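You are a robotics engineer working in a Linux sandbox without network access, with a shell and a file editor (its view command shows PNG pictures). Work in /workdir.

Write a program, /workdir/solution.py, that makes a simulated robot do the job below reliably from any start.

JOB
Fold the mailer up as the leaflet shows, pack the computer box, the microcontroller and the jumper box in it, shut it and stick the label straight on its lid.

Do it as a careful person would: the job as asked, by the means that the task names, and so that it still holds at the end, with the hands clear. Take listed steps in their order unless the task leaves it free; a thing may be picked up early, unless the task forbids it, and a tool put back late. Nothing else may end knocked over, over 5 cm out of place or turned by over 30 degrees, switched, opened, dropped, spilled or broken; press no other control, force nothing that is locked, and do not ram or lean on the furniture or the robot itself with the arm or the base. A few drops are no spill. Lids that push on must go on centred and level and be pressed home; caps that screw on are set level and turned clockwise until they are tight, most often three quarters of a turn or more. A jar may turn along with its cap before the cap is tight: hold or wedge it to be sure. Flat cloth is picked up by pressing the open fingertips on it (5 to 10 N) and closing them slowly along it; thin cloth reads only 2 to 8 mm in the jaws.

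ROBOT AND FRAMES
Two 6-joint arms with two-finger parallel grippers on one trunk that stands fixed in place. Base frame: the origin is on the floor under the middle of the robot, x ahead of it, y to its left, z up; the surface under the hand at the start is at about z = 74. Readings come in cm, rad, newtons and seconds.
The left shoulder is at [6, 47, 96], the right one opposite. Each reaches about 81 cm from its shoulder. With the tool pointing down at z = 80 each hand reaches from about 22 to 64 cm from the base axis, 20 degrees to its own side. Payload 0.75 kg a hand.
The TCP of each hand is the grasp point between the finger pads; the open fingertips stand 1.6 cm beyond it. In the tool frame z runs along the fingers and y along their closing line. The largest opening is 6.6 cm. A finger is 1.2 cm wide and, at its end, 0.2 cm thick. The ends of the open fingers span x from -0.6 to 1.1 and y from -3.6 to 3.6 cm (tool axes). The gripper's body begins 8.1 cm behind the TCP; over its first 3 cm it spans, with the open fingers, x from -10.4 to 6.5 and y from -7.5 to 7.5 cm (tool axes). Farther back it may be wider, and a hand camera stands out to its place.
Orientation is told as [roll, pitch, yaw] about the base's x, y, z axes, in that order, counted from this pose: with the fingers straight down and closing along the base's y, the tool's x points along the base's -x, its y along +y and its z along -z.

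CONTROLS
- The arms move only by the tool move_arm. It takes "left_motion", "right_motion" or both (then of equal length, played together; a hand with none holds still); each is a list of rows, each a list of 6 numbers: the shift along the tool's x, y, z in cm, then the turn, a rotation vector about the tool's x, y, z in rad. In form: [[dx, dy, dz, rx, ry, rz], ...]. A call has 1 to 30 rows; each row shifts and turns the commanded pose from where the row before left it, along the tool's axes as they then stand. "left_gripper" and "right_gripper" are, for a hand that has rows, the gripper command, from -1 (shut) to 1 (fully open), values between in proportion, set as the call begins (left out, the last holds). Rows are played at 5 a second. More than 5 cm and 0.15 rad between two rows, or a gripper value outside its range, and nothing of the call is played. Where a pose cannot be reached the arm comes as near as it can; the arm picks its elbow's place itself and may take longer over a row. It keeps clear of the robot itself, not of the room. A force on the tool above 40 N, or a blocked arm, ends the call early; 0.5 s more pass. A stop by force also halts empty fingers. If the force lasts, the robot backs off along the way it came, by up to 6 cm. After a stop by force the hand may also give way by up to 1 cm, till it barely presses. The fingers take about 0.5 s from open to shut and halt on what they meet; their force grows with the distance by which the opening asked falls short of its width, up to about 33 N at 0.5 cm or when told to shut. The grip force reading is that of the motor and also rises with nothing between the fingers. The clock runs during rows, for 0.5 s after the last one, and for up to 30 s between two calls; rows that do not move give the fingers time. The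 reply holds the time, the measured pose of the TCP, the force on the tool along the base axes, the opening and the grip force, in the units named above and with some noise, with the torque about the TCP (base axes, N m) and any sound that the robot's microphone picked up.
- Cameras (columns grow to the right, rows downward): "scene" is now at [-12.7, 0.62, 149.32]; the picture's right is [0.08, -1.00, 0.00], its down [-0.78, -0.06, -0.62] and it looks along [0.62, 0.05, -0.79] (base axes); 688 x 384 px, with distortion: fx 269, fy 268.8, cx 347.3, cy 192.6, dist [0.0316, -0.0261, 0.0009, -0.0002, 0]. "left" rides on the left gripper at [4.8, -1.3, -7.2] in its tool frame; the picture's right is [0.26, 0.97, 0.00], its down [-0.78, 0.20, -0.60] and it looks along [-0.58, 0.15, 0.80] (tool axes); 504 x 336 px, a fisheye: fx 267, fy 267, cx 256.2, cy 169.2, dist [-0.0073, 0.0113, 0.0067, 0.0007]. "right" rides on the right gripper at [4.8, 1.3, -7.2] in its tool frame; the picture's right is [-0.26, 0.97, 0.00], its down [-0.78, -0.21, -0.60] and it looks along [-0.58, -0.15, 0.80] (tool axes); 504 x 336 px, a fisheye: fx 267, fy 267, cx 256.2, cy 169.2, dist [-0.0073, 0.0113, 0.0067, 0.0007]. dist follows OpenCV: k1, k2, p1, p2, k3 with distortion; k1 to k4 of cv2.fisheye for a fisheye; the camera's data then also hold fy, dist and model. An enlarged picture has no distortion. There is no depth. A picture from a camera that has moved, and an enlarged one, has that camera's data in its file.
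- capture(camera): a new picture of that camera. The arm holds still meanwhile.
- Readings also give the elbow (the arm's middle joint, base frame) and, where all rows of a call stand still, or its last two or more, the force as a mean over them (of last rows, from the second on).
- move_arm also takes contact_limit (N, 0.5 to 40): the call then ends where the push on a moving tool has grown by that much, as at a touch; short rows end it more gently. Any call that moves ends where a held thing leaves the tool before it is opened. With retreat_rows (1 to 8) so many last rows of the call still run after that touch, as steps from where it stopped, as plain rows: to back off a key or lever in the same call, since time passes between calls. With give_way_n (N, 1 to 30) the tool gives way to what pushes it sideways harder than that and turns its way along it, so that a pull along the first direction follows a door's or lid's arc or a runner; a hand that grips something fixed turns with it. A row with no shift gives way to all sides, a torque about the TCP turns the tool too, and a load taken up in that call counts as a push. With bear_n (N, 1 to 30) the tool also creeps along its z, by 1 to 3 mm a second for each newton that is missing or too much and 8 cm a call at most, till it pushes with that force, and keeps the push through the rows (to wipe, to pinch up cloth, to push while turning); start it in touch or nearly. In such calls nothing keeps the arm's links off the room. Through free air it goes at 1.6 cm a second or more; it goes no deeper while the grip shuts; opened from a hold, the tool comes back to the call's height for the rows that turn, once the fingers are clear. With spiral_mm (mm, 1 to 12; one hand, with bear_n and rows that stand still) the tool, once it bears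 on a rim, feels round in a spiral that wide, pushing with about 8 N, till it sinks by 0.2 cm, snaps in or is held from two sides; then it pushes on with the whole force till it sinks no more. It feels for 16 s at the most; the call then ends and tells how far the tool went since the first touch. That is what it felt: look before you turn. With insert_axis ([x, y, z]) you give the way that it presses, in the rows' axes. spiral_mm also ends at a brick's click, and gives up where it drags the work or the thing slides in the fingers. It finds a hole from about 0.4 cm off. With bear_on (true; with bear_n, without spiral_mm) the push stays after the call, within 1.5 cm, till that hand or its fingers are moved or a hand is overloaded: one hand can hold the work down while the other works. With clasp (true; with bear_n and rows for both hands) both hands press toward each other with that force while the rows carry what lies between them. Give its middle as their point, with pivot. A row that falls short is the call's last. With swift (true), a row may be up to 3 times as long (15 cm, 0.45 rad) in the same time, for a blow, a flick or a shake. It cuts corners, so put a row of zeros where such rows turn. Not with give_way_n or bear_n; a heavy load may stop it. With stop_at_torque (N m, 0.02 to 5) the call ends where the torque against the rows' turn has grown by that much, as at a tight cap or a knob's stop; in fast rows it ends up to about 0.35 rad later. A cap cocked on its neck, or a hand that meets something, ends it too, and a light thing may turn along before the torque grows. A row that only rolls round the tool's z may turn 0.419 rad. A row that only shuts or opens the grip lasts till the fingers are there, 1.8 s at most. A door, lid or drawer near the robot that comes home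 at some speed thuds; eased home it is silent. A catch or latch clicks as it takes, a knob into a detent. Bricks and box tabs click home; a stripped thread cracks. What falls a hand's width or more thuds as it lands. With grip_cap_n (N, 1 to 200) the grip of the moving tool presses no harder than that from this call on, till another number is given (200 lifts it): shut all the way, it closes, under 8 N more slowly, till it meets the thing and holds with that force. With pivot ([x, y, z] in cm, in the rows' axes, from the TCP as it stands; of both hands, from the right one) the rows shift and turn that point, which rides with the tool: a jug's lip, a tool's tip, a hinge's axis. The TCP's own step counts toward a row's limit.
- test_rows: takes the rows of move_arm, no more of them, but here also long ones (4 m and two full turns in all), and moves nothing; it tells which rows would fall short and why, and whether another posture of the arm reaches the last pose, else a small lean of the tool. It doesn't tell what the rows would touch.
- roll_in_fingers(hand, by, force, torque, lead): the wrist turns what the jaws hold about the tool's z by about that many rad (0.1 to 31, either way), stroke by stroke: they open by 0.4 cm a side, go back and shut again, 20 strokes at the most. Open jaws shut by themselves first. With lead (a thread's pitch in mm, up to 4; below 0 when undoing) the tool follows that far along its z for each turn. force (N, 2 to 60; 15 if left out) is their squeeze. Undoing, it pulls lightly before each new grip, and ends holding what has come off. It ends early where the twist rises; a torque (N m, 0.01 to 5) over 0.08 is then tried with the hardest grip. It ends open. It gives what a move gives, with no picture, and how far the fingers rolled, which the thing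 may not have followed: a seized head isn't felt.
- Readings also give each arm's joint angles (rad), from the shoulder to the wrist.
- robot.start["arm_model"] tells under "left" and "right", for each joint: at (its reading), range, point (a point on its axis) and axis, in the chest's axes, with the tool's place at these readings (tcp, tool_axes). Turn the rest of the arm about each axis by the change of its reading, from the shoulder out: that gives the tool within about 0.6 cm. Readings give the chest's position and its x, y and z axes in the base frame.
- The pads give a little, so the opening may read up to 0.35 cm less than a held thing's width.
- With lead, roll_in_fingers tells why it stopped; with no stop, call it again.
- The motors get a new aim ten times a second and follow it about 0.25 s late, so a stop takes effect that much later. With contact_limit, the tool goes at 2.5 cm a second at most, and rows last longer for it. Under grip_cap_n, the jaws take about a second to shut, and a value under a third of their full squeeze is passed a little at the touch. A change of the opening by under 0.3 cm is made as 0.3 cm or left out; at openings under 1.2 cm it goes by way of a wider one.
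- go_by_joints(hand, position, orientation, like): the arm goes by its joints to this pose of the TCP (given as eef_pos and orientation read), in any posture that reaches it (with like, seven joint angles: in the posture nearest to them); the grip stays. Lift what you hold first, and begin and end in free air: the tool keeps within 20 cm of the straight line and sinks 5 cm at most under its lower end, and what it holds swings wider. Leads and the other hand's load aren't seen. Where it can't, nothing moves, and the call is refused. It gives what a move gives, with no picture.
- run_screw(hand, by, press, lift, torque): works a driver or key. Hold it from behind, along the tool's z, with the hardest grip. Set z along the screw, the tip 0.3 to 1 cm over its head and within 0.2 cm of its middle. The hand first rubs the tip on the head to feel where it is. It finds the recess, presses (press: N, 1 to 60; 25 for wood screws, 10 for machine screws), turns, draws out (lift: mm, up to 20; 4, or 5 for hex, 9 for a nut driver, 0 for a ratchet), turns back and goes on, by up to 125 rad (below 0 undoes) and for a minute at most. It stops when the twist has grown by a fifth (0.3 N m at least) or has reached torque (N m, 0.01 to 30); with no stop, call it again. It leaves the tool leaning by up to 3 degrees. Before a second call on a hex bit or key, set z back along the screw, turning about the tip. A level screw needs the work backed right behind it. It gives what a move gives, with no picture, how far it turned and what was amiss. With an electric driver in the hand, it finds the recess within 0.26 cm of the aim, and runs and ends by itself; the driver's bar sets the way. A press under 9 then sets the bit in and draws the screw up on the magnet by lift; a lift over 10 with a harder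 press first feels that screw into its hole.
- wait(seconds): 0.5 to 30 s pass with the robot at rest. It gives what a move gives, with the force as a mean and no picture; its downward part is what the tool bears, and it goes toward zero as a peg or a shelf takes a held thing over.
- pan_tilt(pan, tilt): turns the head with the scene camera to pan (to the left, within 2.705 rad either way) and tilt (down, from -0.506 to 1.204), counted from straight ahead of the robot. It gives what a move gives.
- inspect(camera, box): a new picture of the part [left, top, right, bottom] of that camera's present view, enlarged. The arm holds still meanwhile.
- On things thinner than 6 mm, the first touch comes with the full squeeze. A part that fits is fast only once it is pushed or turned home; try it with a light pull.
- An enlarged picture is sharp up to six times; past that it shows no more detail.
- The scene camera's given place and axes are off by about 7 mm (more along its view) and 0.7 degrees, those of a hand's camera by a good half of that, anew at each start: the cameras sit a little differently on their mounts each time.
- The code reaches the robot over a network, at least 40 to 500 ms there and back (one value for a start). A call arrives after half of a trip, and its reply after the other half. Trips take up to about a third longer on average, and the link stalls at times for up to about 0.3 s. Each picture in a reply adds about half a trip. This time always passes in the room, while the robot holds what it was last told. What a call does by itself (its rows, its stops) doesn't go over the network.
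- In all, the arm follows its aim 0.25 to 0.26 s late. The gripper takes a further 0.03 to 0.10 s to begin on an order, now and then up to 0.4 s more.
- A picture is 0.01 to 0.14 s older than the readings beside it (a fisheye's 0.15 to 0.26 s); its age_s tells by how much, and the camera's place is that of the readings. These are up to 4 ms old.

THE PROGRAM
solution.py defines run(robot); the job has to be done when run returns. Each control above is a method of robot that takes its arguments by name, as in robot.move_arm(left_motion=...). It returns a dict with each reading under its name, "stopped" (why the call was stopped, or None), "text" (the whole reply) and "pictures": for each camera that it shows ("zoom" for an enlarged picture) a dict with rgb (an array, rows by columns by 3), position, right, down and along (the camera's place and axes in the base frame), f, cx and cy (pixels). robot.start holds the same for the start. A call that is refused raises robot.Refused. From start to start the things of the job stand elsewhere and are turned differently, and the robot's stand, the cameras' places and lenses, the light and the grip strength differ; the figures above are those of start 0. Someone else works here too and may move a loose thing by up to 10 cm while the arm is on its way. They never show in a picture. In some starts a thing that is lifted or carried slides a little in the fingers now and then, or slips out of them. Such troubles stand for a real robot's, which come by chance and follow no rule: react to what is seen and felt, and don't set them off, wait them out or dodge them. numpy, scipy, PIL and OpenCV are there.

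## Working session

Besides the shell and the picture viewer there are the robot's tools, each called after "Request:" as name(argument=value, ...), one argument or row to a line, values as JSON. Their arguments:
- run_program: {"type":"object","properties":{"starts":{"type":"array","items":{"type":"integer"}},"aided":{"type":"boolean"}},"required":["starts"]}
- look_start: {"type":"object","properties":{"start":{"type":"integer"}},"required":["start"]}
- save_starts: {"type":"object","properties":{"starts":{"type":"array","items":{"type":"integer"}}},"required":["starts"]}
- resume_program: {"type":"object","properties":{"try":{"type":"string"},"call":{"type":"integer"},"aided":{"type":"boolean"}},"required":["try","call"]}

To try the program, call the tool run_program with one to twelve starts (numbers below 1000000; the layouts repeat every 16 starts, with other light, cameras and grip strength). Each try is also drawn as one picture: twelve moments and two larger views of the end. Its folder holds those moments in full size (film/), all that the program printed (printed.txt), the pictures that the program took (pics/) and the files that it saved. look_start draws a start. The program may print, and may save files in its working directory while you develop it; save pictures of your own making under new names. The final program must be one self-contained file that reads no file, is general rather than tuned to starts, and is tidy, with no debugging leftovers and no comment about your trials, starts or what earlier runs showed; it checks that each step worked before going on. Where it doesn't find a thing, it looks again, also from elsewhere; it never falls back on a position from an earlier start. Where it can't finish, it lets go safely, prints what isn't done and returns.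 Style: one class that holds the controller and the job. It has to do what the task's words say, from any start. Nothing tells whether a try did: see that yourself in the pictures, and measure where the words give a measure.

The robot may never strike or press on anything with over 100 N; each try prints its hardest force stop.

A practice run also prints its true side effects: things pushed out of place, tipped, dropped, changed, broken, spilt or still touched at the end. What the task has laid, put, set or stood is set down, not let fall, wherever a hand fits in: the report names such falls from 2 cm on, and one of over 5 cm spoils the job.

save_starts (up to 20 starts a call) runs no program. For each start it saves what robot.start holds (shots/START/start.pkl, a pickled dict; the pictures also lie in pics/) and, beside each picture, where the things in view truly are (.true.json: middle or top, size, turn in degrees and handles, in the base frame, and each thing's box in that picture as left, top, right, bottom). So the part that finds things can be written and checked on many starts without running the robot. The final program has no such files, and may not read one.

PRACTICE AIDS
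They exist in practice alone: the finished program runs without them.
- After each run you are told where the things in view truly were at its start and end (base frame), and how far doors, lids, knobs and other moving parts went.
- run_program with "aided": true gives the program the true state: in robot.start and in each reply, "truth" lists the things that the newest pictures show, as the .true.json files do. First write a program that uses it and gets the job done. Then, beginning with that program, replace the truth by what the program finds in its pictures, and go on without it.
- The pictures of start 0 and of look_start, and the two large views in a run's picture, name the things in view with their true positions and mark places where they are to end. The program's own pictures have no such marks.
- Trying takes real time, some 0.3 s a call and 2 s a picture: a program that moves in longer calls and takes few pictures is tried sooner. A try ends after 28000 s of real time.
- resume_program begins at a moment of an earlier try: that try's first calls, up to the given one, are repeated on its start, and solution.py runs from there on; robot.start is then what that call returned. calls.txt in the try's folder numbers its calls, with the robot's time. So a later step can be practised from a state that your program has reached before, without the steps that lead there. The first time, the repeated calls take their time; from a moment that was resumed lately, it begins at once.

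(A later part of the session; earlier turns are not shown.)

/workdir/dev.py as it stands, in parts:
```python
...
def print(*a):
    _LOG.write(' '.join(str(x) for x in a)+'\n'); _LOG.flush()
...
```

```bash
cd /workdir; cat src/b_room.py src/f_fold.py
```

```text
    # ---- keeping clear ----

    @staticmethod
    def hand_points(width):
        """Points that fill the hand, in its own frame."""
        parts = [np.mgrid[tuple(slice(a, b, (int((b - a) / 2) + 2) * 1j) for a, b in zip(*part))].reshape(3, -1).T
                 for part in HAND_PARTS]
        for z in np.linspace(1.6, -7.7, 9):
            t = min(1, (1.6 - z) / 6.9)
            parts.append([(x, side * (width / 2 + y), z) for x in (-0.15 - 2.65 * t, 0.4, 0.9 + 1.9 * t)
                          for y in (0.45 * t, 0.25 + 2.75 * t) for side in (1, -1)])
        return np.concatenate(parts)

    def solids(self, h, mailer=True):
        """What a hand has to keep clear of, as blocks: their middles, axes and half sizes."""
        def block(low, high, origin=0, axes=np.eye(3)):
            return origin + axes @ np.add(low, high) / 2, axes, np.subtract(high, low) / 2

        blocks = [block(*DECK), block((19, -99, 60), (99, 99, TABLE)), block((62.5, -99, TABLE), (99, 99, TABLE + 3))]
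        for name, (x, y, z, yaw) in self.things.items():
            size = vec(*SIZES[name])
            blocks.append(block(size * [-0.5, -0.5, 0], size * [0.5, 0.5, 1], vec(x, y, z), about('z', yaw)))
        if mailer:
            for panel, (_, _, _, corners) in PANELS.items():
                origin, *units = self.to_world(folded(panel, np.r_[[[0, 0, 0]], np.eye(3)], self.angles))
                blocks.append(block((*np.min(corners, 0), 0), (*np.max(corners, 0), CARD), origin, (units - origin).T))
            p, R, places, _ = self.forward(-h, self.goal[-h][0])
            reach = self.width(-h) / 2
            fingers = [((-2.8, -reach - 3, -7.7), (2.8, reach + 3, -3)), ((-1.6, -reach - 1.6, -3), (1.6, reach + 1.6, 1.6))]
            blocks += [block(*part, p, R) for part in HAND_PARTS + fingers]
            blocks += [block([-3] * 3, [3] * 3, point) for point in np.linspace(places[2], places[4], 6)]
        return [np.array(column) for column in zip(*blocks)]

    def gaps(self, h, q, points, solids):
        """The distance of the hand and forearm from each block."""
        p, R, places, _ = self.forward(h, q)
        middles, axes, halves = solids
        world = np.r_[points @ R.T + p, np.linspace(places[2], places[4], 8)]
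        out = np.abs((world - middles[:, None]) @ axes) - halves[:, None]
        distance = np.linalg.norm(np.maximum(out, 0), axis=2) + np.minimum(out.max(2), 0)
        distance[:, -8:] -= 3.5
        return distance.min(1)

    def choose(self, h, options, width=0, margin=2.0, mailer=False):
        """Of several lists of waypoints, the index of the first that is in reach and clear, else of the clearest."""
        solids, points, scores = self.solids(h, mailer), self.hand_points(width), []
        points = points[points[:, 2] < -1.5] if mailer else points
        for ways in options:
            postures = [self.posture(h, p, R) for p, R, _, _ in ways]
            if any(q is None or abs(q[4]) < 0.15 for q in postures):
                scores.append(-np.inf)
                continue
            gaps = np.min([self.gaps(h, q, points, solids) for q in postures], axis=0)
            gaps[0] -= 0.7
            scores.append(min(np.delete(gaps, 1).min(), margin))
            if scores[-1] == margin:
                break
        if max(scores) == -np.inf:
            raise Setback(f'the {NAME[h]} hand cannot reach {options[0][0][0].round(1)}')
        return int(np.argmax(scores))

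    def route(self, h, target, points):
        """Joint angles to pass on a clear way to the target."""
        solids, start = self.solids(h), self.goal[h][0]
        needed = np.minimum(np.minimum(self.gaps(h, start, points, solids), self.gaps(h, target, points, solids)), 2.7) - 0.3

        def slack(a, b):
            count = 3 + int(np.abs(b - a).max() / 0.07)
            return min((self.gaps(h, q, points, solids) - needed).min() for q in np.linspace(a, b, count))

        def detours(q):
            p, R, _, _ = self.forward(h, q)
            shifts = [vec(0, 0, 6), -7 * R[:, 2], vec(0, 7 * h, 7), vec(0, 0, 13), vec(0, 13 * h, 5), vec(-3, 14 * h, 14)]
            found = [self.inverse(h, p + shift, R, q) for shift in shifts]
            return [(q, 9)] + [(a, slack(q, a)) for a in found if a is not None]

        best = slack(start, target), [target]
        if best[0] < 0:
            pairs = [(i + j, a, b, min(s, t)) for i, (a, s) in enumerate(detours(start)) for j, (b, t) in enumerate(detours(target))]
            for _, a, b, ends in sorted(pairs, key=lambda pair: pair[0])[1:]:
                if ends > best[0] and best[0] < 0:
                    stops = [q for q in (a, b) if q is not start and q is not target]
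                    best = max(best, (min(ends, slack(a, b)), stops + [target]), key=lambda found: found[0])
        return best[1]

    def travel(self, h, way, grip=None, bend=1, load=None):
        """Take a hand through free air to a waypoint, round whatever stands between."""
        target = self.posture(h, *way[:2], bend)
        if target is None:
            raise Setback(f'the {NAME[h]} hand cannot reach {way[0].round(1)}')
        points = self.hand_points(max(self.width(h), grip or 0))
        if load is not None:
            points = np.r_[points, load]
        if not self.swing({h: self.route(h, target, points)}, rest=1, grip=None if grip is None else {h: grip},
                          carrying=load is not None) and load is None:
            self.jump(h, self.pose(h)[0] + 3 * UP, self.pose(h)[1], bend)
            self.swing({h: self.route(h, target, points)}, rest=1)
        (p, R), (p2, R2, _, _) = self.pose(h), self.forward(h, target)
        miss = np.linalg.norm(p - p2) + 5 * np.linalg.norm(rotvec(R.T @ R2))
        if miss > 3 and load is None:
            raise Setback(f'the {NAME[h]} hand did not get to {way[0].round(1)}')
        if miss > 0.45:
            self.anchor(h)
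            self.swing({h: [target]}, rest=1)

    def park(self, h):
        """Take a hand out of the scene camera's view of the mailer."""
        self.travel(h, (vec(32, self.place[1] / 2 + 29 * h, TABLE + 19), lean(-90 * h, 10, -90 * h)))

    def pin(self, h, options, width=0, force=15, height=CARD):
        """Hold the mailer down with the fingertips; options are pairs of a point and tool axes."""
        index = self.choose(h, [[self.way((*point, height + up), R) for up in (0, 5)] for point, R in options], width)
        point, R = options[index]
        low = height + 0.5 * np.hypot(R[0, 2], R[1, 2])
        for _ in range(3):
            self.travel(h, self.way((*point, height + 3.5), R), width)
            free = self.force(h)[2]
            self.move({h: self.way((*point, low + 1), R)})
            self.move({h: self.way((*point, low), R, -4 * UP)}, speed=4, rest=1)
            self.lean_on({h: -force * UP})
            if not self.reading['stopped'] and self.force(h)[2] - free > force / 2:
                return
            low = self.tip(h)[2] - (0 if self.reading['stopped'] else 0.4)
            self.unpin(h)
        raise Setback('the mailer could not be held down')

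    def unpin(self, h, *shifts):
        """Take the weight off, lift the hand and go on by these shifts in the mailer's frame."""
        self.lean_on({h: 0 * UP})
        tip, R = self.tip(h), about('z', -self.place[2]) @ self.pose(h)[1]
        self.move({h: [self.way(tip + shift, R) for shift in shifts or [3.5 * UP]]}, speed=15)

    # ---- folding ----

    def prise(self, h, x, edge, length, top, steps):
        """Lift a flat flap by the friction of one fingertip against its cut edge. Returns the table's height as felt."""
        out, by, R = vec(0, h, 0), vec(0.35, 3.45 * h, 1.5), lean(-90 * h, 8, -90 * h)
        rim = vec(x, edge * h, 0)
        self.travel(h, self.way(rim + 1.2 * out + 3 * UP, R, by=by), 6.6)
        self.move({h: [self.way(rim + 0.8 * out + 0.5 * UP, R, by=by), self.way(rim + 0.8 * out, R, -3 * UP, by)]}, speed=5, rest=1)
        table = float(np.clip(self.tip(h, by)[2], -0.4, 0.5))

        def at(angle, squeeze=0, down=0, gap=0):
            spoke = cosd(angle) * out + sind(angle) * UP
            return self.way(rim - length * out + (length + gap) * spoke + table * UP, R, -squeeze * spoke - down * UP, by)

        self.move({h: [at(0, *forces) for forces in ((4, 3), (6, 2.5), (8, 2), (10, 2), (10, 2), (10, 2))]}, speed=4)
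        self.move({h: [at(a, np.interp(a, [30, top], [10, 6])) for a in np.linspace(0, top, steps)]}, speed=5)
        self.move({h: [at(top), at(top, gap=2)]}, speed=10)
        return table

    def lift_ear(self, end):
        """Bend a left ear up a little, so that a finger gets under it."""
        self.pin(RIGHT, [((8 if end == BACK else -6, -3), lean(90, tilt, 90)) for tilt in (25, 35, 45)], 0.5, 17)
        self.lean_on({RIGHT: vec(0, 3, -17)})
        table = self.prise(LEFT, 8.3 if end == BACK else -7.6, 13.65, 5.15, 55, 17)
        self.angles['ear', end, LEFT] = 25
        self.unpin(RIGHT)
        return table

    def raise_wall(self, end, table):
        """Take an end wall by its left ear and bend it so far over that it springs back to upright.

        Returns False, with nothing bent, if the fingers miss the ear."""
        if end == BACK:
            self.pin(RIGHT, [((-2.5, -5), lean(77, 41, 180))], 4.5, 16)
            keys = [(0, 48, 0), (30, 42, 10), (55, 30, 20), (75, 10, 28), (88, -8, 30), (112, -25, 30), (150, -30, 30)]
        else:
            self.pin(RIGHT, [((2.6, y), lean(0, 14, 180)) for y in (-4.5, -7, -9.5, -12)], 5, 16)
            keys = [(0, 48, -15), (30, 48, 5), (55, 34, 28), (75, 14, 42), (88, -4, 45), (100, -8, 45), (124, -24, 42), (150, -32, 40)]
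        keys = np.array(keys, float).T

        def at(wall, along=0, inward=0):
            ear, slant = np.interp(wall, keys[0], keys[1]), np.interp(wall, keys[0], keys[2])
            R = about('y', -end * wall) @ about('x', ear) @ about('z', -end * slant) @ lean(-90, 90, -90)
            point = folded(('ear', end, LEFT), (10.3 * end, 9.9, CARD / 2), {('wall', end): wall, ('ear', end, LEFT): ear})
            push = along * vec(-end * sind(wall), 0, cosd(wall)) - inward * vec(end * cosd(wall), 0, sind(wall))
            return self.way(point + table * UP, R, push, vec(0.35, 0, 1.5))

        def under(y, z, width=4.4):
            R = about('x', keys[1, 0]) @ about('z', -end * keys[2, 0]) @ lean(-90, 90, -90)
            return self.way((10.1 * end, y, table + z), R, by=vec(0.35, width / 2, 1.5))

        self.travel(LEFT, under(15.2, 3.5), 4.4, bend=-end)
        self.move({LEFT: [under(14.6, 0.75), under(12, 0.75), under(9.9, 0.8)]}, speed=5)
        self.move({LEFT: under(9.7, 1.0, 2.2)}, speed=4, grip={LEFT: 2.2})
        self.move({LEFT: at(0)}, speed=2, rest=2, grip={LEFT: 0}, grip_cap_n=25)
        if self.width(LEFT) < 0.08:
            self.move({LEFT: [under(11, 1.5), under(15.2, 3.5)]}, grip={LEFT: 4.4}, grip_cap_n=200)
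            self.unpin(RIGHT)
            return False
        self.move({LEFT: [at(*step) for step in ((10, 1), (20, 2), (30, 2.3), (42, 2.6), (55, 3), (65, 3.3, 1), (75, 3.6, 2),
                                                 (82, 3.9, 3), (88, 4.1, 4), (100, 4.7, 7), (110, 5.3, 10))]}, speed=4, rest=1)
        self.unpin(RIGHT, vec(0, 0, 1.5), vec(0, -13, 5))
        self.move({LEFT: [at(124, 6.5, 8.5), at(135, 8.5, 8), at(148, 11, 7)]}, speed=4, rest=1)
        self.call('wait', seconds=15)
        self.move({LEFT: [at(*step) for step in ((135, 4.5, 6), (124, 3, 6), (112, 2.2, 6), (100, 1.2, 5), (88, 0.3, 2), (86,))]}, speed=8)
        self.move({LEFT: at(86)}, grip={LEFT: 3}, rest=1, grip_cap_n=200)
        self.back_off(LEFT, 7)
        self.angles.update({('wall', end): 86, ('ear', end, LEFT): 0})
        return True

    def back_off(self, h, distance):
        p, R, _, _ = self.forward(h, self.goal[h][0])
        self.move({h: (p - distance * R[:, 2], R, np.zeros(3), TIP)}, speed=12)

    def hold_floor(self, h):
        self.pin(h, [((-2, 4.4 * h), lean(-90 * h, tilt, 180)) for tilt in (0, 10, 18)], 0, 14)

    def fold_ear(self, h, end):
        """Push an ear in, so far that it springs back to square."""
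        panel, by = ('ear', end, h), vec(-0.15 if end == BACK else 0.9, 0, 1.6)
        first = self.angles.get(panel, 0)

        def at(angle, swing, force=1, reach=3.7, gap=0.2):
            early = np.interp(angle, [0, 80], [1, 0])
            steep = early if end == FRONT else 0

            def point(gap, angle):
                return folded(panel, (end * (7.57 + 2 * steep), (8.5 + reach) * h, -gap), {**self.angles, panel: angle})

            lead = angle + np.interp(angle, [90, 140], [0, 25])
            push = force * np.interp(angle, [0, 60, 125, 146], [0, 1.2, 2, 4.5]) * (point(0, lead) - point(1, lead))
            return self.way(point(gap + 0.8 * steep, angle), lean((swing * early - 90) * h, 50 - 42 * steep, -90 * h), push, by)

        def ways(swing):
            entry = at(first, swing, 0, 3.7, 3.1 + swing / 30 if end == BACK else 2.0)
            away = 4 * UP if end == FRONT else -4.5 * entry[1][:, 2] * [1, 1, 0]
            return [(entry[0] + away, *entry[1:]), entry] + [at(a, swing) for a in np.linspace(first, 146, 11)]

        options = [ways(swing) for swing in ((0, 12, 24, 36) if end == BACK else (0,))]
        best = options[self.choose(h, [option[:6] for option in options])]
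        self.travel(h, best[0], 0)
        self.move({h: best[1]})
        self.move({h: best[2:]}, speed=6, rest=1)
        self.call('wait', seconds=10)
        self.move({h: [at(a, 0, 0) for a in (120, 95, 80)] + [at(80, 0, 0, 4.5, 3)]}, speed=10)
        self.angles[panel] = 90

    def raise_side(self, h):
        """Get a finger under a side panel and stand its outer wall up."""
        table = self.prise(h, 0, 21.95, 6.5, 80, 22)
        self.angles.update({('top', h): 5, ('inner', h): 30})
        by, R = vec(0.35, 3.4 * h, 1.5), lean(-90 * h, 50, -90 * h)

        def at(outer, tilt, force=2.2, gap=0.1, along=1.4):
            angles = {('outer', h): outer, ('top', h): 7, ('inner', h): 30}
            return self.way(folded(('inner', h), (0, (15.83 + along) * h, -gap), angles), lean(-90 * h, tilt, -90 * h),
                            force * vec(0, -h * sind(outer + 15), cosd(outer + 15)), by)

        self.travel(h, self.way((0, 24 * h, 4), R, by=by), 6.6)
        self.move({h: [self.way((0, y * h, table + z), R, by=by) for y, z in ((22.8, 0.9), (17.4, 0.65))]}, speed=6)
        self.move({h: [at(*step) for step in ((5, 50), (15, 48), (30, 42), (45, 34), (60, 26), (75, 18), (88, 12))]}, speed=5, rest=1)
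        self.move({h: [at(70, 18, 0), at(50, 22, 0, 0.3), at(35, 22, 0, 0.6), at(35, 22, 0, 1.5, 8)]}, speed=9)
        self.angles['outer', h] = 40

    def wall_point(self, end, angle, height, y, gap):
        return folded(('wall', end), (end * (5.67 + height), y, CARD / 2 - gap), {('wall', end): angle})

    def right_walls(self, h):
        """Push both end walls upright again, which the ears have levered outward."""
        def front(angle, height=5.0, force=0):
            return self.way(self.wall_point(FRONT, angle, height, 5 * h, 0.9), lean(-90 * h, 10, -90 * h), (force, 0, 0))

        def back(angle, y=10.5, gap=0.75):
            return self.way(self.wall_point(BACK, angle, 11.3, y * h, gap), lean(-90 * h, 55, -90 * h))

        self.travel(h, front(50, 9.5), 0)
        self.move({h: front(50, 6)})
        self.move({h: [front(70), front(94, force=2)]}, speed=5, rest=2)
        self.move({h: [front(60, 6), front(60, 10)]})
        self.travel(h, back(62, 16, 1.5))
        self.move({h: back(62, 10.5, 1.5)})
        self.move({h: [back(75), back(88), back(99)]}, speed=6, rest=2)
        self.move({h: [back(85), back(72), back(72, 17)]})

    def roll_side(self, h):
        """Roll a raised side over the ears, pinch it flat and press its tabs into the slots. Returns whether both clicked."""
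        x, clicks = -1, self.clicks

        def at(outer, top, inner, along=1.2, force=0, tilt=55, twist=0, width=5.4, gap=0.1, inward=0):
            angles = {('outer', h): outer, ('top', h): top, ('inner', h): inner}
            point, deeper = (folded(('inner', h), (x, (15.83 + along) * h, z), angles) for z in (-gap, 1 - gap))
            normal = (deeper - point) * [1, (deeper - point)[1] * h < 0, 1]
            return self.way(point, lean(-90 * h, tilt, -90 * h) @ about('y', twist), force * normal - vec(0, h * inward, 0),
                            vec(0.35, -h * width / 2, 1.5))

        def astride(z, force=0, y=8.5, tilt=0):
            return self.way((x, y * h, z), lean(-90 * h, tilt, -90 * h) @ about('y', -25), -force * UP, vec(0.35, 0, 1.5))

        self.travel(h, at(40, 4, 30, 8, tilt=40, gap=4), 5.4)
        self.move({h: at(40, 4, 28, gap=1.5)})
        self.move({h: [at(48, 4, 30, force=1), at(62, 5, 32, force=1.5), at(76, 6, 33, force=2), at(90, 8, 35, force=3)]}, speed=5, rest=1)
        self.move({h: [at(90, 15, 42, force=7), at(90, 28, 48, force=11), at(90, 45, 52, force=13, inward=1),
                       at(90, 62, 54, force=13, tilt=45, inward=1)]}, speed=1.5, rest=2)
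        self.move({h: at(90, 55, 45, tilt=45, gap=0.4, inward=1.5)}, speed=4)
        widths = [4.8, 5.0, 5.0, 4.3, 3.0, 1.8]
        ways = [at(90, 55, 48, 3, 0, 35, -12, 4.8, 0.3, 2), at(90, 62, 55, 3.7, 3, 29, -15, 5.0, 0, 2),
                at(90, 72, 60, 4.6, 3, 21, -21, 5.0, 0, 2), at(90, 80, 66, 5.3, 3, 11, -25, 4.3, 0, 2),
                astride(1.8, y=7.6, tilt=4), astride(1.9, -1, 8.2)]
        for q, way, width in zip(self.past_straight_wrist(h, ways), ways, widths):
            self.glide(h, q, way[2], grip={h: width}, grip_cap_n=12)
        for _ in range(3):
            self.move({h: astride(2.0, -2)}, rest=4, grip={h: 0}, grip_cap_n=12)
            self.move({h: astride(2.0)}, rest=2, grip={h: 0}, grip_cap_n=200)
            if self.width(h) < 1.15:
                self.move({h: [astride(1.9, 12), astride(1.7, 21)]}, speed=1, rest=3)
            self.move({h: astride(2.0)})
            if self.clicks - clicks >= 2:
                break
            self.move({h: astride(2.0)}, grip={h: self.width(h) + 0.7})
        self.move({h: astride(2.0)}, grip={h: 2.5}, rest=2)
        self.move({h: astride(8.5)})
        locked = self.clicks - clicks >= 2
        self.angles.update({('outer', h): 90, ('top', h): 90, ('inner', h): 90} if locked else
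                           {('outer', h): 52, ('top', h): 50, ('inner', h): 58})
        return locked

    def seat_side(self, h):
        """Press the top of a locked side wall level."""
        def at(z, force=0):
            return self.way((-1, 8.1 * h, z), lean(-90 * h, 0, -90 * h) @ about('y', -25), -force * UP, vec(0.35, 0, 1.6))

        self.move({h: at(8.5)}, grip={h: 0}, rest=2)
        self.move({h: [at(7.3), at(6.9, 3), at(6.8, 14)]}, speed=3, rest=2)
        self.move({h: [at(6.9), at(9)]})
```

```bash
cd /workdir; cat src/c_see.py src/d_survey.py; cat dev.py build.py lr.sh load.py exp.py
```

```text
    # ---- pictures ----

    @staticmethod
    def camera(picture):
        return dict(rgb=picture['rgb'], position=vec(*picture['position']), fisheye=picture.get('model') == 'fisheye',
                    axes=np.c_[picture['right'], picture['down'], picture['along']], dist=list(picture.get('dist', [0] * 5)),
                    focus=vec(picture['f'], picture.get('fy', picture['f'])), centre=vec(picture['cx'], picture['cy']))

    def corrected(self, h, q, cam, offset, mount):
        """A hand's camera, moved from where it is read to where the joint offsets and its mount truly put it."""
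        (p, R, _, _), (p2, R2, _, _) = self.forward(h, q), self.forward(h, q + offset)
        cam = shifted(cam, np.r_[R @ mount[:3], R @ mount[3:]])
        return shifted(cam, np.r_[p2 - p, rotvec(R2 @ R.T)], p)

    def hand_view(self, h):
        cam = self.camera(self.call('capture', camera=NAME[h])['pictures'][NAME[h]])
        return self.corrected(h, self.joints(h) - self.offset[h], cam, self.offset[h], self.mount[h])

    def aim_head(self, pan, tilt):
        self.call('pan_tilt', pan=pan, tilt=tilt)
        self.scene = self.camera(self.call('capture', camera='scene')['pictures']['scene'])

    def scene_view(self, points):
        """An enlarged scene picture that holds all these points."""
        pixels, size = project(self.scene, points), vec(*self.scene['rgb'].shape[1::-1])
        half = size / 2 * np.clip((np.ptp(pixels, axis=0) / size).max(), 1 / 6, 1)
        middle = np.clip((pixels.min(0) + pixels.max(0)) / 2, half, size - half)
        box = [int(v) for v in np.r_[middle - half, middle + half]]
        return shifted(self.camera(self.call('inspect', camera='scene', box=box)['pictures']['zoom']), self.scene_error)

    @staticmethod
    def brownness(cam):
        """How much redder than blue each pixel is, and how bright."""
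        if 'brown' not in cam:
            rgb = cv2.GaussianBlur(cam['rgb'].astype(np.float32), (0, 0), 0.8)
            cam['light'] = rgb.sum(2)
            cam['brown'] = (rgb[..., 0] - rgb[..., 2]) / (cam['light'] + 30)
        return cam['brown'], cam['light']

    @staticmethod
    def outline_samples(step=0.6):
        """Points along the flat blank's outline and the outward normals there."""
        points, normals = [], []
        for a, b in zip(OUTLINE, OUTLINE[1:]):
            length, along = np.linalg.norm(b - a), unit(b - a + 1e-9)
            for d in np.linspace(0.4, length - 0.4, max(0, int((length - 0.4) / step))):
                points.append((*(a + along * d), CARD))
                normals.append((-along[1], along[0], 0))
        return np.array(points), np.array(normals)

    def match_outline(self, cam, place, reach):
        """Find where the card ends beside each point of the blank's outline: (points, pixels, pixel normals)."""
        brown, light = self.brownness(cam)
        points, normals = self.outline_samples()
        normals = normals @ about('z', place[2]).T
        points[((cam['position'] - self.to_world(points, place)) * normals).sum(1) > 0, 2] = 0
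        world = self.to_world(points, place)
        pixels = project(cam, world)
        across = (project(cam, world + 0.1 * np.cross(normals, [0, 0, 1])) - pixels)[:, ::-1] * [-1, 1]
        across /= np.linalg.norm(across, axis=1)[:, None] + 1e-9
        across *= np.sign(((project(cam, world + 0.1 * normals) - pixels) * across).sum(1))[:, None]
        steps = np.arange(-reach - 3, reach + 3.1, 0.5)
        line = pixels[:, None] + across[:, None] * steps[:, None]
        b, lit = sample(brown, line), sample(light, line) > 0.3 * np.percentile(light, 75)
        drop = (b[:, :-8] + b[:, 2:-6] - b[:, 6:-2] - b[:, 8:]) / 2 * lit[:, 8:] * lit[:, :-8]
        best = drop.argmax(1)
        good = (drop.max(1) > 0.04) & (best > 0) & (best < drop.shape[1] - 1)
        good &= (pixels > 4).all(1) & (pixels < vec(*brown.shape[::-1]) - 4).all(1)
        return points[good], (pixels + across * steps[best + 4][:, None])[good], across[good]

    def outline_misses(self, cam, place, matches):
        points, pixels, across = matches
        return ((project(cam, self.to_world(points, place)) - pixels) * across).sum(1)

    def search_blank(self, cam):
        """The flat blank's rough place, from its shape in a top view of the table."""
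        x, y = np.meshgrid(np.arange(0, 85, 0.5), np.arange(-55, 55, 0.5), indexing='ij')
        brown, light = (sample(image, project(cam, np.c_[x.ravel(), y.ravel(), np.full(x.size, TABLE)])).reshape(x.shape)
                        for image in self.brownness(cam))
        lit = light > 0.5 * np.percentile(light, 70)
        grey, card = np.percentile(brown[lit & (np.abs(y) < 30) & (x < 60)], [20, 80])
        vote = (np.clip(2 * (brown - grey) / (card - grey) - 1, -1, 1) * lit).astype(np.float32)
        best = (0, None)
        for yaw in range(-45, 46, 3):
            corners = OUTLINE @ about('z', yaw)[:2, :2].T * 2 + (48, 60)
            inside = cv2.fillPoly(np.zeros((116, 120), np.float32), [corners[:, ::-1].round().astype(np.int32)], 1)
            shape = 2 * inside - cv2.dilate(inside, np.ones((9, 9)))
            score = cv2.matchTemplate(vote, shape, cv2.TM_CCORR) / np.abs(shape).sum()
            i, j = np.unravel_index(score.argmax(), score.shape)
            if score[i, j] > best[0]:
                best = score[i, j], vec(x[i + 48, 0], y[0, j + 60], yaw)
        return best[1] if best[0] > 0.4 else None

    def fit_blank(self, cam, place):
        """The flat blank's exact place near a rough one, or None."""
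        for reach in (14, 7, 3, 3):
            matches = self.match_outline(cam, place, reach)
            if len(matches[0]) < 40:
                return None
            fit = least_squares(lambda p: self.outline_misses(cam, p, matches), place, loss='cauchy', f_scale=reach / 3)
            place = fit.x
        return place if (np.abs(fit.fun) < 2).sum() > 70 else None

    def fit_camera(self, cam):
        """Outline matches in a picture from a camera whose pose is known only to some degrees."""
        self.brownness(cam)
        turns = np.radians(np.mgrid[-9:10:3, -9:10:3, -9:10:3].reshape(3, -1).T)
        points, normals = self.outline_samples(1.5)
        inner, outer = (self.to_world(points + side * normals) for side in (-0.9, 0.9))

        def contrast(turn):
            moved = shifted(cam, np.r_[0, 0, 0, turn])
            a, b = project(moved, inner), project(moved, outer)
            lit = np.minimum(sample(cam['light'], a), sample(cam['light'], b)) > 0.3 * bright
            return (np.clip(sample(cam['brown'], a) - sample(cam['brown'], b), -0.1, 0.1) * lit).sum()

        bright, tries = np.percentile(cam['light'], 75), []
        for turn in sorted(turns, key=contrast)[-3:]:
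            change = np.r_[0, 0, 0, turn]
            for reach in (20, 10, 5, 3):
                matches = self.match_outline(shifted(cam, change), self.place, reach)
                fit = least_squares(lambda c: np.r_[self.outline_misses(shifted(cam, c), self.place, matches), c[:3] / 2, c[3:] * 7],
                                    change, loss='cauchy', f_scale=max(0.7, reach / 5), x_scale=[1, 1, 1, .03, .03, .03], max_nfev=8)
                change = fit.x
            tries.append(tuple(part[np.abs(fit.fun[:-6]) < 2] for part in matches))
        return max(tries, key=lambda matches: len(matches[0]))

    def solve_calibration(self, scene, shots):
        """Fit joint offsets, camera mounts and the blank's place to all pictures. Returns the share of points that fit."""
        spread = np.r_[[0.04] * 6, [0.3] * 3, [0.006] * 3]
        spread = np.r_[spread, spread, [0.5] * 3, [0.008] * 3, 3, 3, 5]
        start = np.r_[np.zeros(30), self.place]

        def cameras(z):
            arm = {LEFT: z[:12], RIGHT: z[12:24]}
            return [shifted(scene, z[24:30])] + [self.corrected(h, q, cam, arm[h][:6], arm[h][6:]) for h, q, cam in shots]

        def misses(z):
            parts = [self.outline_misses(cam, z[30:], found) for cam, found in zip(cameras(z), matches)]
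            return np.concatenate(parts + [2 * (z - start) / spread])

        matches = [self.match_outline(scene, self.place, 4)] + [self.fit_camera(cam) for _, _, cam in shots]
        z = least_squares(misses, start, loss='soft_l1', f_scale=3, x_scale=spread, max_nfev=12).x
        matches = [self.match_outline(cam, z[30:], 5) for cam in cameras(z)]
        fit = least_squares(misses, z, loss='soft_l1', x_scale=spread, max_nfev=8)
        z = fit.x
        for h, part in ((LEFT, z[:12]), (RIGHT, z[12:24])):
            self.goal[h] = self.goal[h][0] + part[:6] - self.offset[h], self.goal[h][1]
            self.offset[h], self.mount[h] = part[:6], part[6:]
        self.scene_error, self.place = z[24:30], z[30:]
        return min((np.abs(self.outline_misses(cam, self.place, found)) < 2.5).sum() / max(len(found[0]), 70)
                   for cam, found in zip(cameras(z), matches))

    # ---- getting to know the scene ----

    def blank_view(self, place):
        corners = [(x, y, 0) for x in (-14, 31) for y in (-25, 25)]
        return self.scene_view(self.to_world(corners, place))

    def find_blank(self):
        """The flat blank's place and an enlarged picture of it."""
        for pan, tilt in ((0, 0.9), (0.25, 0.8), (-0.25, 1.0)):
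            self.aim_head(pan, tilt)
            rough = self.search_blank(shifted(self.scene, self.scene_error))
            if rough is not None:
                view = self.blank_view(rough)
                place = self.fit_blank(view, rough)
                if place is not None:
                    return place, view
        raise Setback('the flat mailer was not found')

    def calibrate(self):
        """Look at the flat blank from several postures and work out where hands and cameras truly are."""
        views = [((0, 13, 14), 0, 0, 0), ((0, 18, 12), -95, 45, -90), ((2, 18, 12), -95, 45, 0), ((4, 14, 14), -90, 15, 90),
                 ((2, 15, 13), -60, 25, 0), ((2, 15, 14), -15, 30, 0)]
        for _ in range(3):
            for h in NAME:
                self.jump(h, vec(30, 30 * h, 100), DOWN)
            self.scene_error = np.zeros(6)
            self.place, scene = self.find_blank()
            middle, shots = vec(max(self.place[0], 32), np.clip(self.place[1], -8, 8), TABLE), []
            for point, azimuth, tilt, roll in views:
                axes = {h: lean(azimuth * h, tilt, roll * h) for h in NAME}
                targets = {h: self.posture(h, middle + vec(1, h, 1) * point - axes[h] @ TIP, axes[h]) for h in NAME}
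                targets = {h: [q] for h, q in targets.items() if q is not None}
                self.swing(targets, rest=1)
                for h in targets:
                    picture = self.call('capture', camera=NAME[h])['pictures'][NAME[h]]
                    shots.append((h, self.joints(h) - self.offset[h], self.camera(picture)))
            if self.solve_calibration(scene, shots) > 0.7:
                return
        raise Setback('the hands could not be calibrated on the blank')

import pickle, json, builtins, sys, traceback, time
np.set_printoptions(precision=2, suppress=True, linewidth=200)
_LOG=open('log.txt','a')
def print(*a):
    _LOG.write(' '.join(str(x) for x in a)+'\n'); _LOG.flush()
class Dev(MailerJob):
    watch=()
    def __init__(s,robot,state=None):
        s.n=0; s.T={}; s.x={}
        if state is None: super().__init__(robot)
        else:
            s.angles={}; s.things={}; s.clicks=0
            s.__dict__.update(state); s.robot=robot; s.reading={**state['reading'],**robot.start}
        s.take(s.reading)
    def take(s,o):
        t=o.get('truth')
        if t:
            for a in (t['things'] if isinstance(t,dict) else t): s.T[a['name']]=dict(a,n=s.n)
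    def call(s,control,**k):
        o=super().call(control,**k); s.n+=1; s.take(o)
        if control in('move_arm','wait'):
            odd=[l for l in o['text'].split('\n') if not l.startswith(('time_s','left_','right_','chest','head','left joints allow','right joints allow','truth','stops so far'))]
            if odd and control=='move_arm': print('   NOTE',s.n,s.where(),[l[:170] for l in odd])
        return o
    def where(s):
        f=sys._getframe(); out=[]
        while f:
            if f.f_code.co_name not in('where','call','move','run_paths','swing','run','<module>','lean_on') and f.f_locals.get('self') is s: out.append(f'{f.f_code.co_name}:{f.f_lineno}')
            f=f.f_back
        return '<'.join(out[:2])
    def move(s,ways,*a,**k):
        r=super().move(ways,*a,**k); w=s.where()
        if w.split(':')[0] in s.watch:
            for h,x in ways.items(): s.show(w.split('<')[0],(h,),(x[-1] if isinstance(x,list) else x)[3])
            s.look((3,0,7),20)
        return r
    def glide(s,h,*a,**k):
        r=super().glide(h,*a,**k); w=s.where()
        if 'roll_side' in s.watch: s.show('glide J'+str(s.joints(h)[3:]),(h,)); s.look((3,0,7),20)
        return r
    def mark(s,tag=''):
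        d={k:v for k,v in s.__dict__.items() if k not in('robot','watch')}
        d['reading']={k:v for k,v in s.reading.items() if k not in('pictures','truth')}
        if d['scene']: d['scene']={k:(np.zeros_like(v) if k=='rgb' else v) for k,v in d['scene'].items() if k not in('brown','light')}
        pickle.dump(d,open(f'state_{s.n}.pkl','wb')); print(f'== mark {s.n} {tag} t={s.reading["time_s"]}')
    def show(s,tag='',hands=(1,-1),by=TIP):
        t=f'[{s.n}] {tag}'
        for h in hands:
            p,R=s.pose(h); t+=f' | {NAME[h][0]} tip{s.tip(h,by).round(1)} d{(p-s.forward(h,s.goal[h][0])[0]).round(1)} F{s.force(h).round(0)} w{s.width(h)}'
        print(t)
    def tell(s,tag=''):
        m=s.T.get('mailer')
        if m: print(f'      {tag} M',m['centre'][:2],(m['yaw']+270)%360-180,m.get('tilt') or '',{k[7:].replace('left ','L').replace('right ','R').replace(' wall',''):round(v['now']) for k,v in s.T.items() if 'now' in v and v['n']>=s.n and abs(v['now']-s.x.get(k,0))>1.4})
        s.x.update({k:v['now'] for k,v in s.T.items() if 'now' in v and abs(v['now']-s.x.get(k,0))>1.4})
    def look(s,p=(3,0,3),r=20,tag=''):
        v=s.scene_view(s.to_world(np.array(p)+np.array([(r,r,0),(-r,-r,0),(r,-r,0),(-r,r,0)])*[0.55,1,1])); s.tell(tag); return v
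    def true_place(s,tag=''):
        s.look((3,0,3),22,tag); m=s.T['mailer']; s.place=vec(*m['centre'][:2],(m['yaw']+270)%360-180)
    def true_things(s):
        for k in ITEMS+['label']:
            a=s.T[k]; s.things[k]=vec(*a['centre'][:2],a['foot_top_z'][0],a['yaw'])
        x,y,z,yaw=s.things['label']; yaw=yaw%180-90; s.things['feeder']=vec(x+6*cosd(yaw),y+6*sind(yaw),TABLE,yaw)
def guarded(f):
    def run(robot):
        try: f(start(robot))
        except Exception: print(traceback.format_exc()[-900:])
    return run
import sys,glob,base64,zlib
src=''.join(open(f).read() for f in sorted(glob.glob('src/[a-y]_*.py')))
if sys.argv[1:2]==['final']:
    open('solution.py','w').write(src+open('src/z_run.py').read()); sys.exit()
sts=[]
for t,n in zip(sys.argv[1::2],sys.argv[2::2]):
    b=base64.b64encode(zlib.compress(open(f'runs/{t}/state_{n}.pkl','rb').read())).decode()
    sts.append(f'pickle.loads(__import__("zlib").decompress(__import__("base64").b64decode("{b}")))')
s=src+open('dev.py').read()+'\nSTATES=['+','.join(sts)+''']
def start(robot):
    if not STATES: return Dev(robot)
    key=lambda s: abs(s['reading']['time_s']-robot.start['time_s'])+np.abs(np.array(s['reading']['left_eef_pos'])-robot.start['left_eef_pos']).sum()
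    return Dev(robot,min(STATES,key=key))
'''+open('exp.py').read()
compile(s,'solution.py','exec'); open('solution.py','w').write(s)
#!/bin/bash
# show log of the newest run, montage of its own pictures
d=$(ls -d /workdir/runs/* | sort -V | tail -1); echo $d; cat $d/log.txt | cut -c1-330; tail -5 $d/printed.txt | cut -c1-300
fs=$(ls $d/pics/*.png | grep -v '/000_' | grep -E "${1:-zoom}" | tail -${3:-12})
[ -n "$fs" ] && python3 /workdir/mont.py /workdir/tmp/b.png ${2:-3} ${4:-0.7} $fs
import glob,re,ast,pickle,time,sys,types,json
exec(''.join(open(f).read() for f in sorted(glob.glob('/workdir/src/[a-y]_*.py'))))
np.set_printoptions(precision=2,suppress=True,linewidth=200)
def loadpic(f):
    c=json.load(open(f.replace('.png','.json'))); c['rgb']=cv2.imread(f)[:,:,::-1].copy(); return c
def job(run,n):
    J=MailerJob.__new__(MailerJob); J.__dict__.update(pickle.load(open(f'/workdir/runs/{run}/state_{n}.pkl','rb'))); return J
@guarded
def run(c):
    h=-1
    c.watch=('roll_side',); ok=c.roll_side(h); print(ok)
    if ok: c.seat_side(h); c.look()
    c.unpin(1); c.park(1); c.park(-1); c.true_place(); c.mark('done')
```

```bash
cd /workdir; ls runs/062_start3 | head -30; ls runs/062_start3/pics | tail -5; cat runs/062_start3/log.txt | tail -12 | cut -c1-300; ls shots/3 shots/3/pics; python3 -c "
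import json
t=json.load(open('shots/3/pics/000_scene.true.json'))
for a in (t['things'] if isinstance(t,dict) else t): print({k:v for k,v in a.items() if k not in ('box',)})
" | cut -c1-330; ls tmp
```

```text
calls.txt
film
film.png
log.txt
pics
printed.txt
solution.py
state_294.pkl
338_zoom.png
342_zoom.json
342_zoom.png
347_zoom.json
347_zoom.png
[278] roll_side:874 | r tip[-1.1 -8.3  2.4] d[-0.1  0.2  0.7] F[-6. -8. 38.] w0.84
       M [33.3, 1.1] -3.0  {'Rinner': 99, 'Rwall top': 81}
[280] roll_side:875 | r tip[-1.1 -8.3  2.5] d[-0.1  0.2  0.5] F[ 2.  6. -0.] w0.84
       M [33.3, 1.1] -3.0  {}
[282] roll_side:879 | r tip[-1.2 -8.5  2.3] d[-0.2  0.   0.3] F[ 2.  5. -2.] w2.52
       M [33.3, 1.1] -3.0  {'Rinner': 97}
[284] roll_side:880 | r tip[-1.1 -8.3  8.6] d[-0.1  0.2  0.1] F[-1. -0. -3.] w2.52
       M [33.3, 1.1] -3.0  {}
True
       M [33.3, 1.1] -3.0  {'Rinner': 92, 'Rwall top': 88}
       M [34.2, 1.7] -9.0  {}
== mark 294 done t=483.2
shots/3:
pics
start.pkl

shots/3/pics:
000_left.json
000_left.png
000_left.true.json
000_right.json
000_right.png
000_right.true.json
000_scene.json
000_scene.png
000_scene.true.json
{'name': 'mailer', 'centre': [34.5, -0.3, 74.1], 'size': [17.6, 11.3, 0.3], 'yaw': -94.0, 'tilt': 0, 'foot_top_z': [74.0, 74.3]}
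{'name': 'computer box', 'centre': [49.2, 21.6, 74.8], 'size': [8.8, 5.7, 1.7], 'yaw': -86.0, 'tilt': 0, 'foot_top_z': [74.0, 75.7]}
{'name': 'mailer inside', 'top': [34.9, -0.3, 74.3], 'size': [13.2, 8.6], 'yaw': -94.0}
{'name': 'microcontroller', 'centre': [29.3, -25.9, 74.8], 'size': [6.2, 3.0, 1.6], 'yaw': 1.0, 'tilt': 0, 'foot_top_z': [74.0, 75.6]}
{'name': 'jumper box', 'centre': [62.8, 24.2, 74.8], 'size': [7.6, 4.0, 1.6], 'yaw': -38.0, 'tilt': 0, 'foot_top_z': [74.0, 75.6]}
{'name': 'label', 'centre': [47.9, -23.3, 81.6], 'size': [8.8, 4.4, 0.0], 'yaw': -80.0, 'tilt': 0, 'foot_top_z': [81.5, 81.6]}
{'name': 'mailer left wall top', 'centre': [35.7, 15.2, 74.1], 'moves': 'turns', 'axis': [1.0, -0.08, 0.0], 'pivot': [35.7, 14.8, 74.1], 'now': 0.0, 'shut_open': [90.0, 0.0]}
{'name': 'mailer left outer wall', 'centre': [35.4, 11.7, 74.1], 'moves': 'turns', 'axis': [1.0, -0.08, 0.0], 'pivot': [35.2, 8.5, 74.1], 'now': -0.0, 'shut_open': [90.0, 0.0]}
{'name': 'mailer left inner wall', 'centre': [35.9, 18.6, 74.1], 'handles': [[36.1, 20.9, 74.1]], 'moves': 'turns', 'axis': [1.0, -0.08, 0.0], 'pivot': [35.7, 15.5, 74.1], 'now': 0.0, 'shut_open': [90.0, 0.0]}
{'name': 'mailer left back ear', 'centre': [44.0, 10.0, 74.1], 'handles': [[43.7, 12.0, 74.1]], 'moves': 'turns', 'axis': [1.0, -0.08, 0.0], 'pivot': [44.0, 7.5, 74.1], 'now': 0.0, 'shut_open': [90.0, 0.0]}
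{'name': 'mailer left front ear', 'centre': [26.7, 11.4, 74.1], 'handles': [[27.2, 13.3, 74.1]], 'moves': 'turns', 'axis': [1.0, -0.08, 0.0], 'pivot': [26.3, 8.9, 74.1], 'now': -0.0, 'shut_open': [90.0, 0.0]}
{'name': 'mailer right inner wall', 'centre': [33.1, -19.1, 74.1], 'handles': [[32.9, -21.4, 74.1]], 'moves': 'turns', 'axis': [-1.0, 0.08, 0.0], 'pivot': [33.3, -16.0, 74.1], 'now': 0.0, 'shut_open': [90.0, 0.0]}
{'name': 'mailer right wall top', 'centre': [33.4, -15.7, 74.1], 'moves': 'turns', 'axis': [-1.0, 0.08, 0.0], 'pivot': [33.4, -15.4, 74.1], 'now': 0.0, 'shut_open': [90.0, 0.0]}
{'name': 'mailer right outer wall', 'centre': [33.6, -12.2, 74.1], 'moves': 'turns', 'axis': [-1.0, 0.08, 0.0], 'pivot': [33.9, -9.1, 74.1], 'now': -0.0, 'shut_open': [90.0, 0.0]}
{'name': 'mailer left lid wing', 'centre': [52.7, 8.4, 74.1], 'handles': [[54.0, 10.6, 74.1]], 'moves': 'turns', 'axis': [1.0, -0.08, 0.0], 'pivot': [52.3, 6.1, 74.1], 'now': 0.0, 'shut_open': [90.0, 0.0]}
{'name': 'mailer back wall', 'centre': [43.3, -0.9, 74.1], 'moves': 'turns', 'axis': [-0.08, -1.0, 0.0], 'pivot': [40.2, -0.7, 74.1], 'now': -0.0, 'shut_open': [90.0, 0.0]}
a.png
a1.png
a2.png
b.png
err.pkl
o1.txt
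o2.txt
```

```bash
cd /workdir; python3 -c "
import json
t=json.load(open('shots/3/pics/000_scene.true.json'))
for a in (t['things'] if isinstance(t,dict) else t)[16:]: print({k:v for k,v in a.items() if k not in ('box',)})
" | cut -c1-330; grep -l leaf tmp/* 2>/dev/null; ls pics | head; ls runs | head -8; cat top.py; cat chk.py | head -40
```

```text
002_start1
003_start0
004_start0
005_start3
006_start3
007_start3
008_start3
009_start3
import sys; from lib0 import *
def topview(c,z=74,x0=10,x1=72,y0=-45,y1=45,s=4.4):
    X,Y=np.meshgrid(np.arange(x1,x0,-1/s),np.arange(y1,y0,-1/s),indexing='ij')
    U=project(c,np.c_[X.ravel(),Y.ravel(),np.full(X.size,z)]).reshape(*X.shape,2).astype(np.float32)
    return cv2.remap(c['rgb'],U[...,0],U[...,1],cv2.INTER_CUBIC)
if __name__=='__main__':
    ims=[]
    for i in range(16):
        c=loadpic(f'shots/{i}/pics/000_scene.png'); im=topview(c)[:,:,::-1].copy()
        im=np.clip(im*(110/im.mean()),0,255).astype(np.uint8)
        t=json.load(open(f'shots/{i}/pics/000_scene.true.json')); t=t['things'] if isinstance(t,dict) else t
        T={a['name']:a for a in t}; m=T['mailer']; o=V(*m['centre']); Q=Rz(m['yaw']+90)
        print(i,'mailer',o[:2],m['yaw']+90,*[(k[:5],(Q.T@(V(*T[k]['centre'])-o))[:2].round(1).tolist(),int((T[k]['yaw']-m['yaw']-90+90)%180-90)) for k in('computer box','microcontroller','jumper box','label') if k in T])
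        cv2.putText(im,str(i),(3,16),0,0.6,(0,255,0),2); ims.append(im)
    cv2.imwrite('tmp/a.png',np.vstack([np.hstack(ims[i:i+4]) for i in range(0,16,4)]))
# offline clearance checker (dev only)
from load import *
def polypts(poly,step=0.4):
    P=np.array(poly,float); lo,hi=P.min(0),P.max(0)
    G=np.mgrid[lo[0]:hi[0]:step*2,lo[1]:hi[1]:step*2].reshape(2,-1).T
    G=[g for g in G if cv2.pointPolygonTest(P.astype(np.float32),tuple(map(float,g)),False)>0]
    for a,b in zip(P,np.roll(P,-1,0)): G+=list(np.linspace(a,b,int(np.linalg.norm(b-a)/step)+2))
    return np.c_[np.array(G),np.full(len(G),0.15)]
PTS={k:polypts(v[3]) for k,v in PANELS.items()}
def boxd(X,lo,hi):
    d=np.maximum(lo-X,X-hi); return np.linalg.norm(np.maximum(d,0),axis=1)+np.minimum(d.max(1),0)
def parts(h,w):
    P={'rail':((-3.2,-7.6,-10),(2,7.6,-7.7)),'cam':((2,-1.3*h-1.4,-9.6),(6.4,-1.3*h+1.4,-7.3)),'d405':((-10.4,-2.6,-14),(-4,2.6,-10)),'body':((-4,-2.6,-22),(2.5,2.6,-10))}
    return P
def fingerbox(z,w,s):
    t=np.clip((1.6-z)/6.9,0,1); x0=-0.15-2.65*t; x1=0.9+1.9*t; a=w/2+0.45*t; b=w/2+0.25+2.75*t
    return (x0,x1,a,b) if s>0 else (x0,x1,-b,-a)
def handsdf(X,h,w):
    out={k:boxd(X,np.array(a),np.array(b)) for k,(a,b) in parts(h,w).items()}
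    for s in (1,-1):
        x0,x1,y0,y1=fingerbox(X[:,2],w,s); n=len(X)
        out['f%+d'%s]=boxd(X,np.c_[x0,y0,np.full(n,-7.7)],np.c_[x1,y1,np.full(n,1.6)])*0.93
    return out
def handpts(h,w):
    out={}
    for k,(a,b) in parts(h,w).items():
        out[k]=np.array(np.meshgrid(*[np.linspace(a[i],b[i],int((b[i]-a[i])/1.5)+2) for i in range(3)])).reshape(3,-1).T
    for s in (1,-1):
        L=[]
        for z in np.linspace(1.6,-7.7,12):
            x0,x1,y0,y1=fingerbox(z,w,s); L+=[(x,y,z) for x in (x0,(x0+x1)/2,x1) for y in (y0,y1)]
        out['f%+d'%s]=np.array(L)
    return out
J=job('024_start3',23); J.offset={h:np.zeros(6) for h in NAME}
def clear(hands,angles,place=(33.7,0,0),lim=1.2,skip=(),boxes={},bend=1):
    """hands: {h:(point,R,by,width)} in mailer frame -> string of near misses"""
    J.place=vec(*place); out=[]; W={}
    for h,(pt,R,by,w) in hands.items():
        p=vec(*pt)-R@by; hp={k:v@R.T+p for k,v in handpts(h,w).items()}; W[h]=(p,R,w,hp); near=[]
        for k in PANELS:
```

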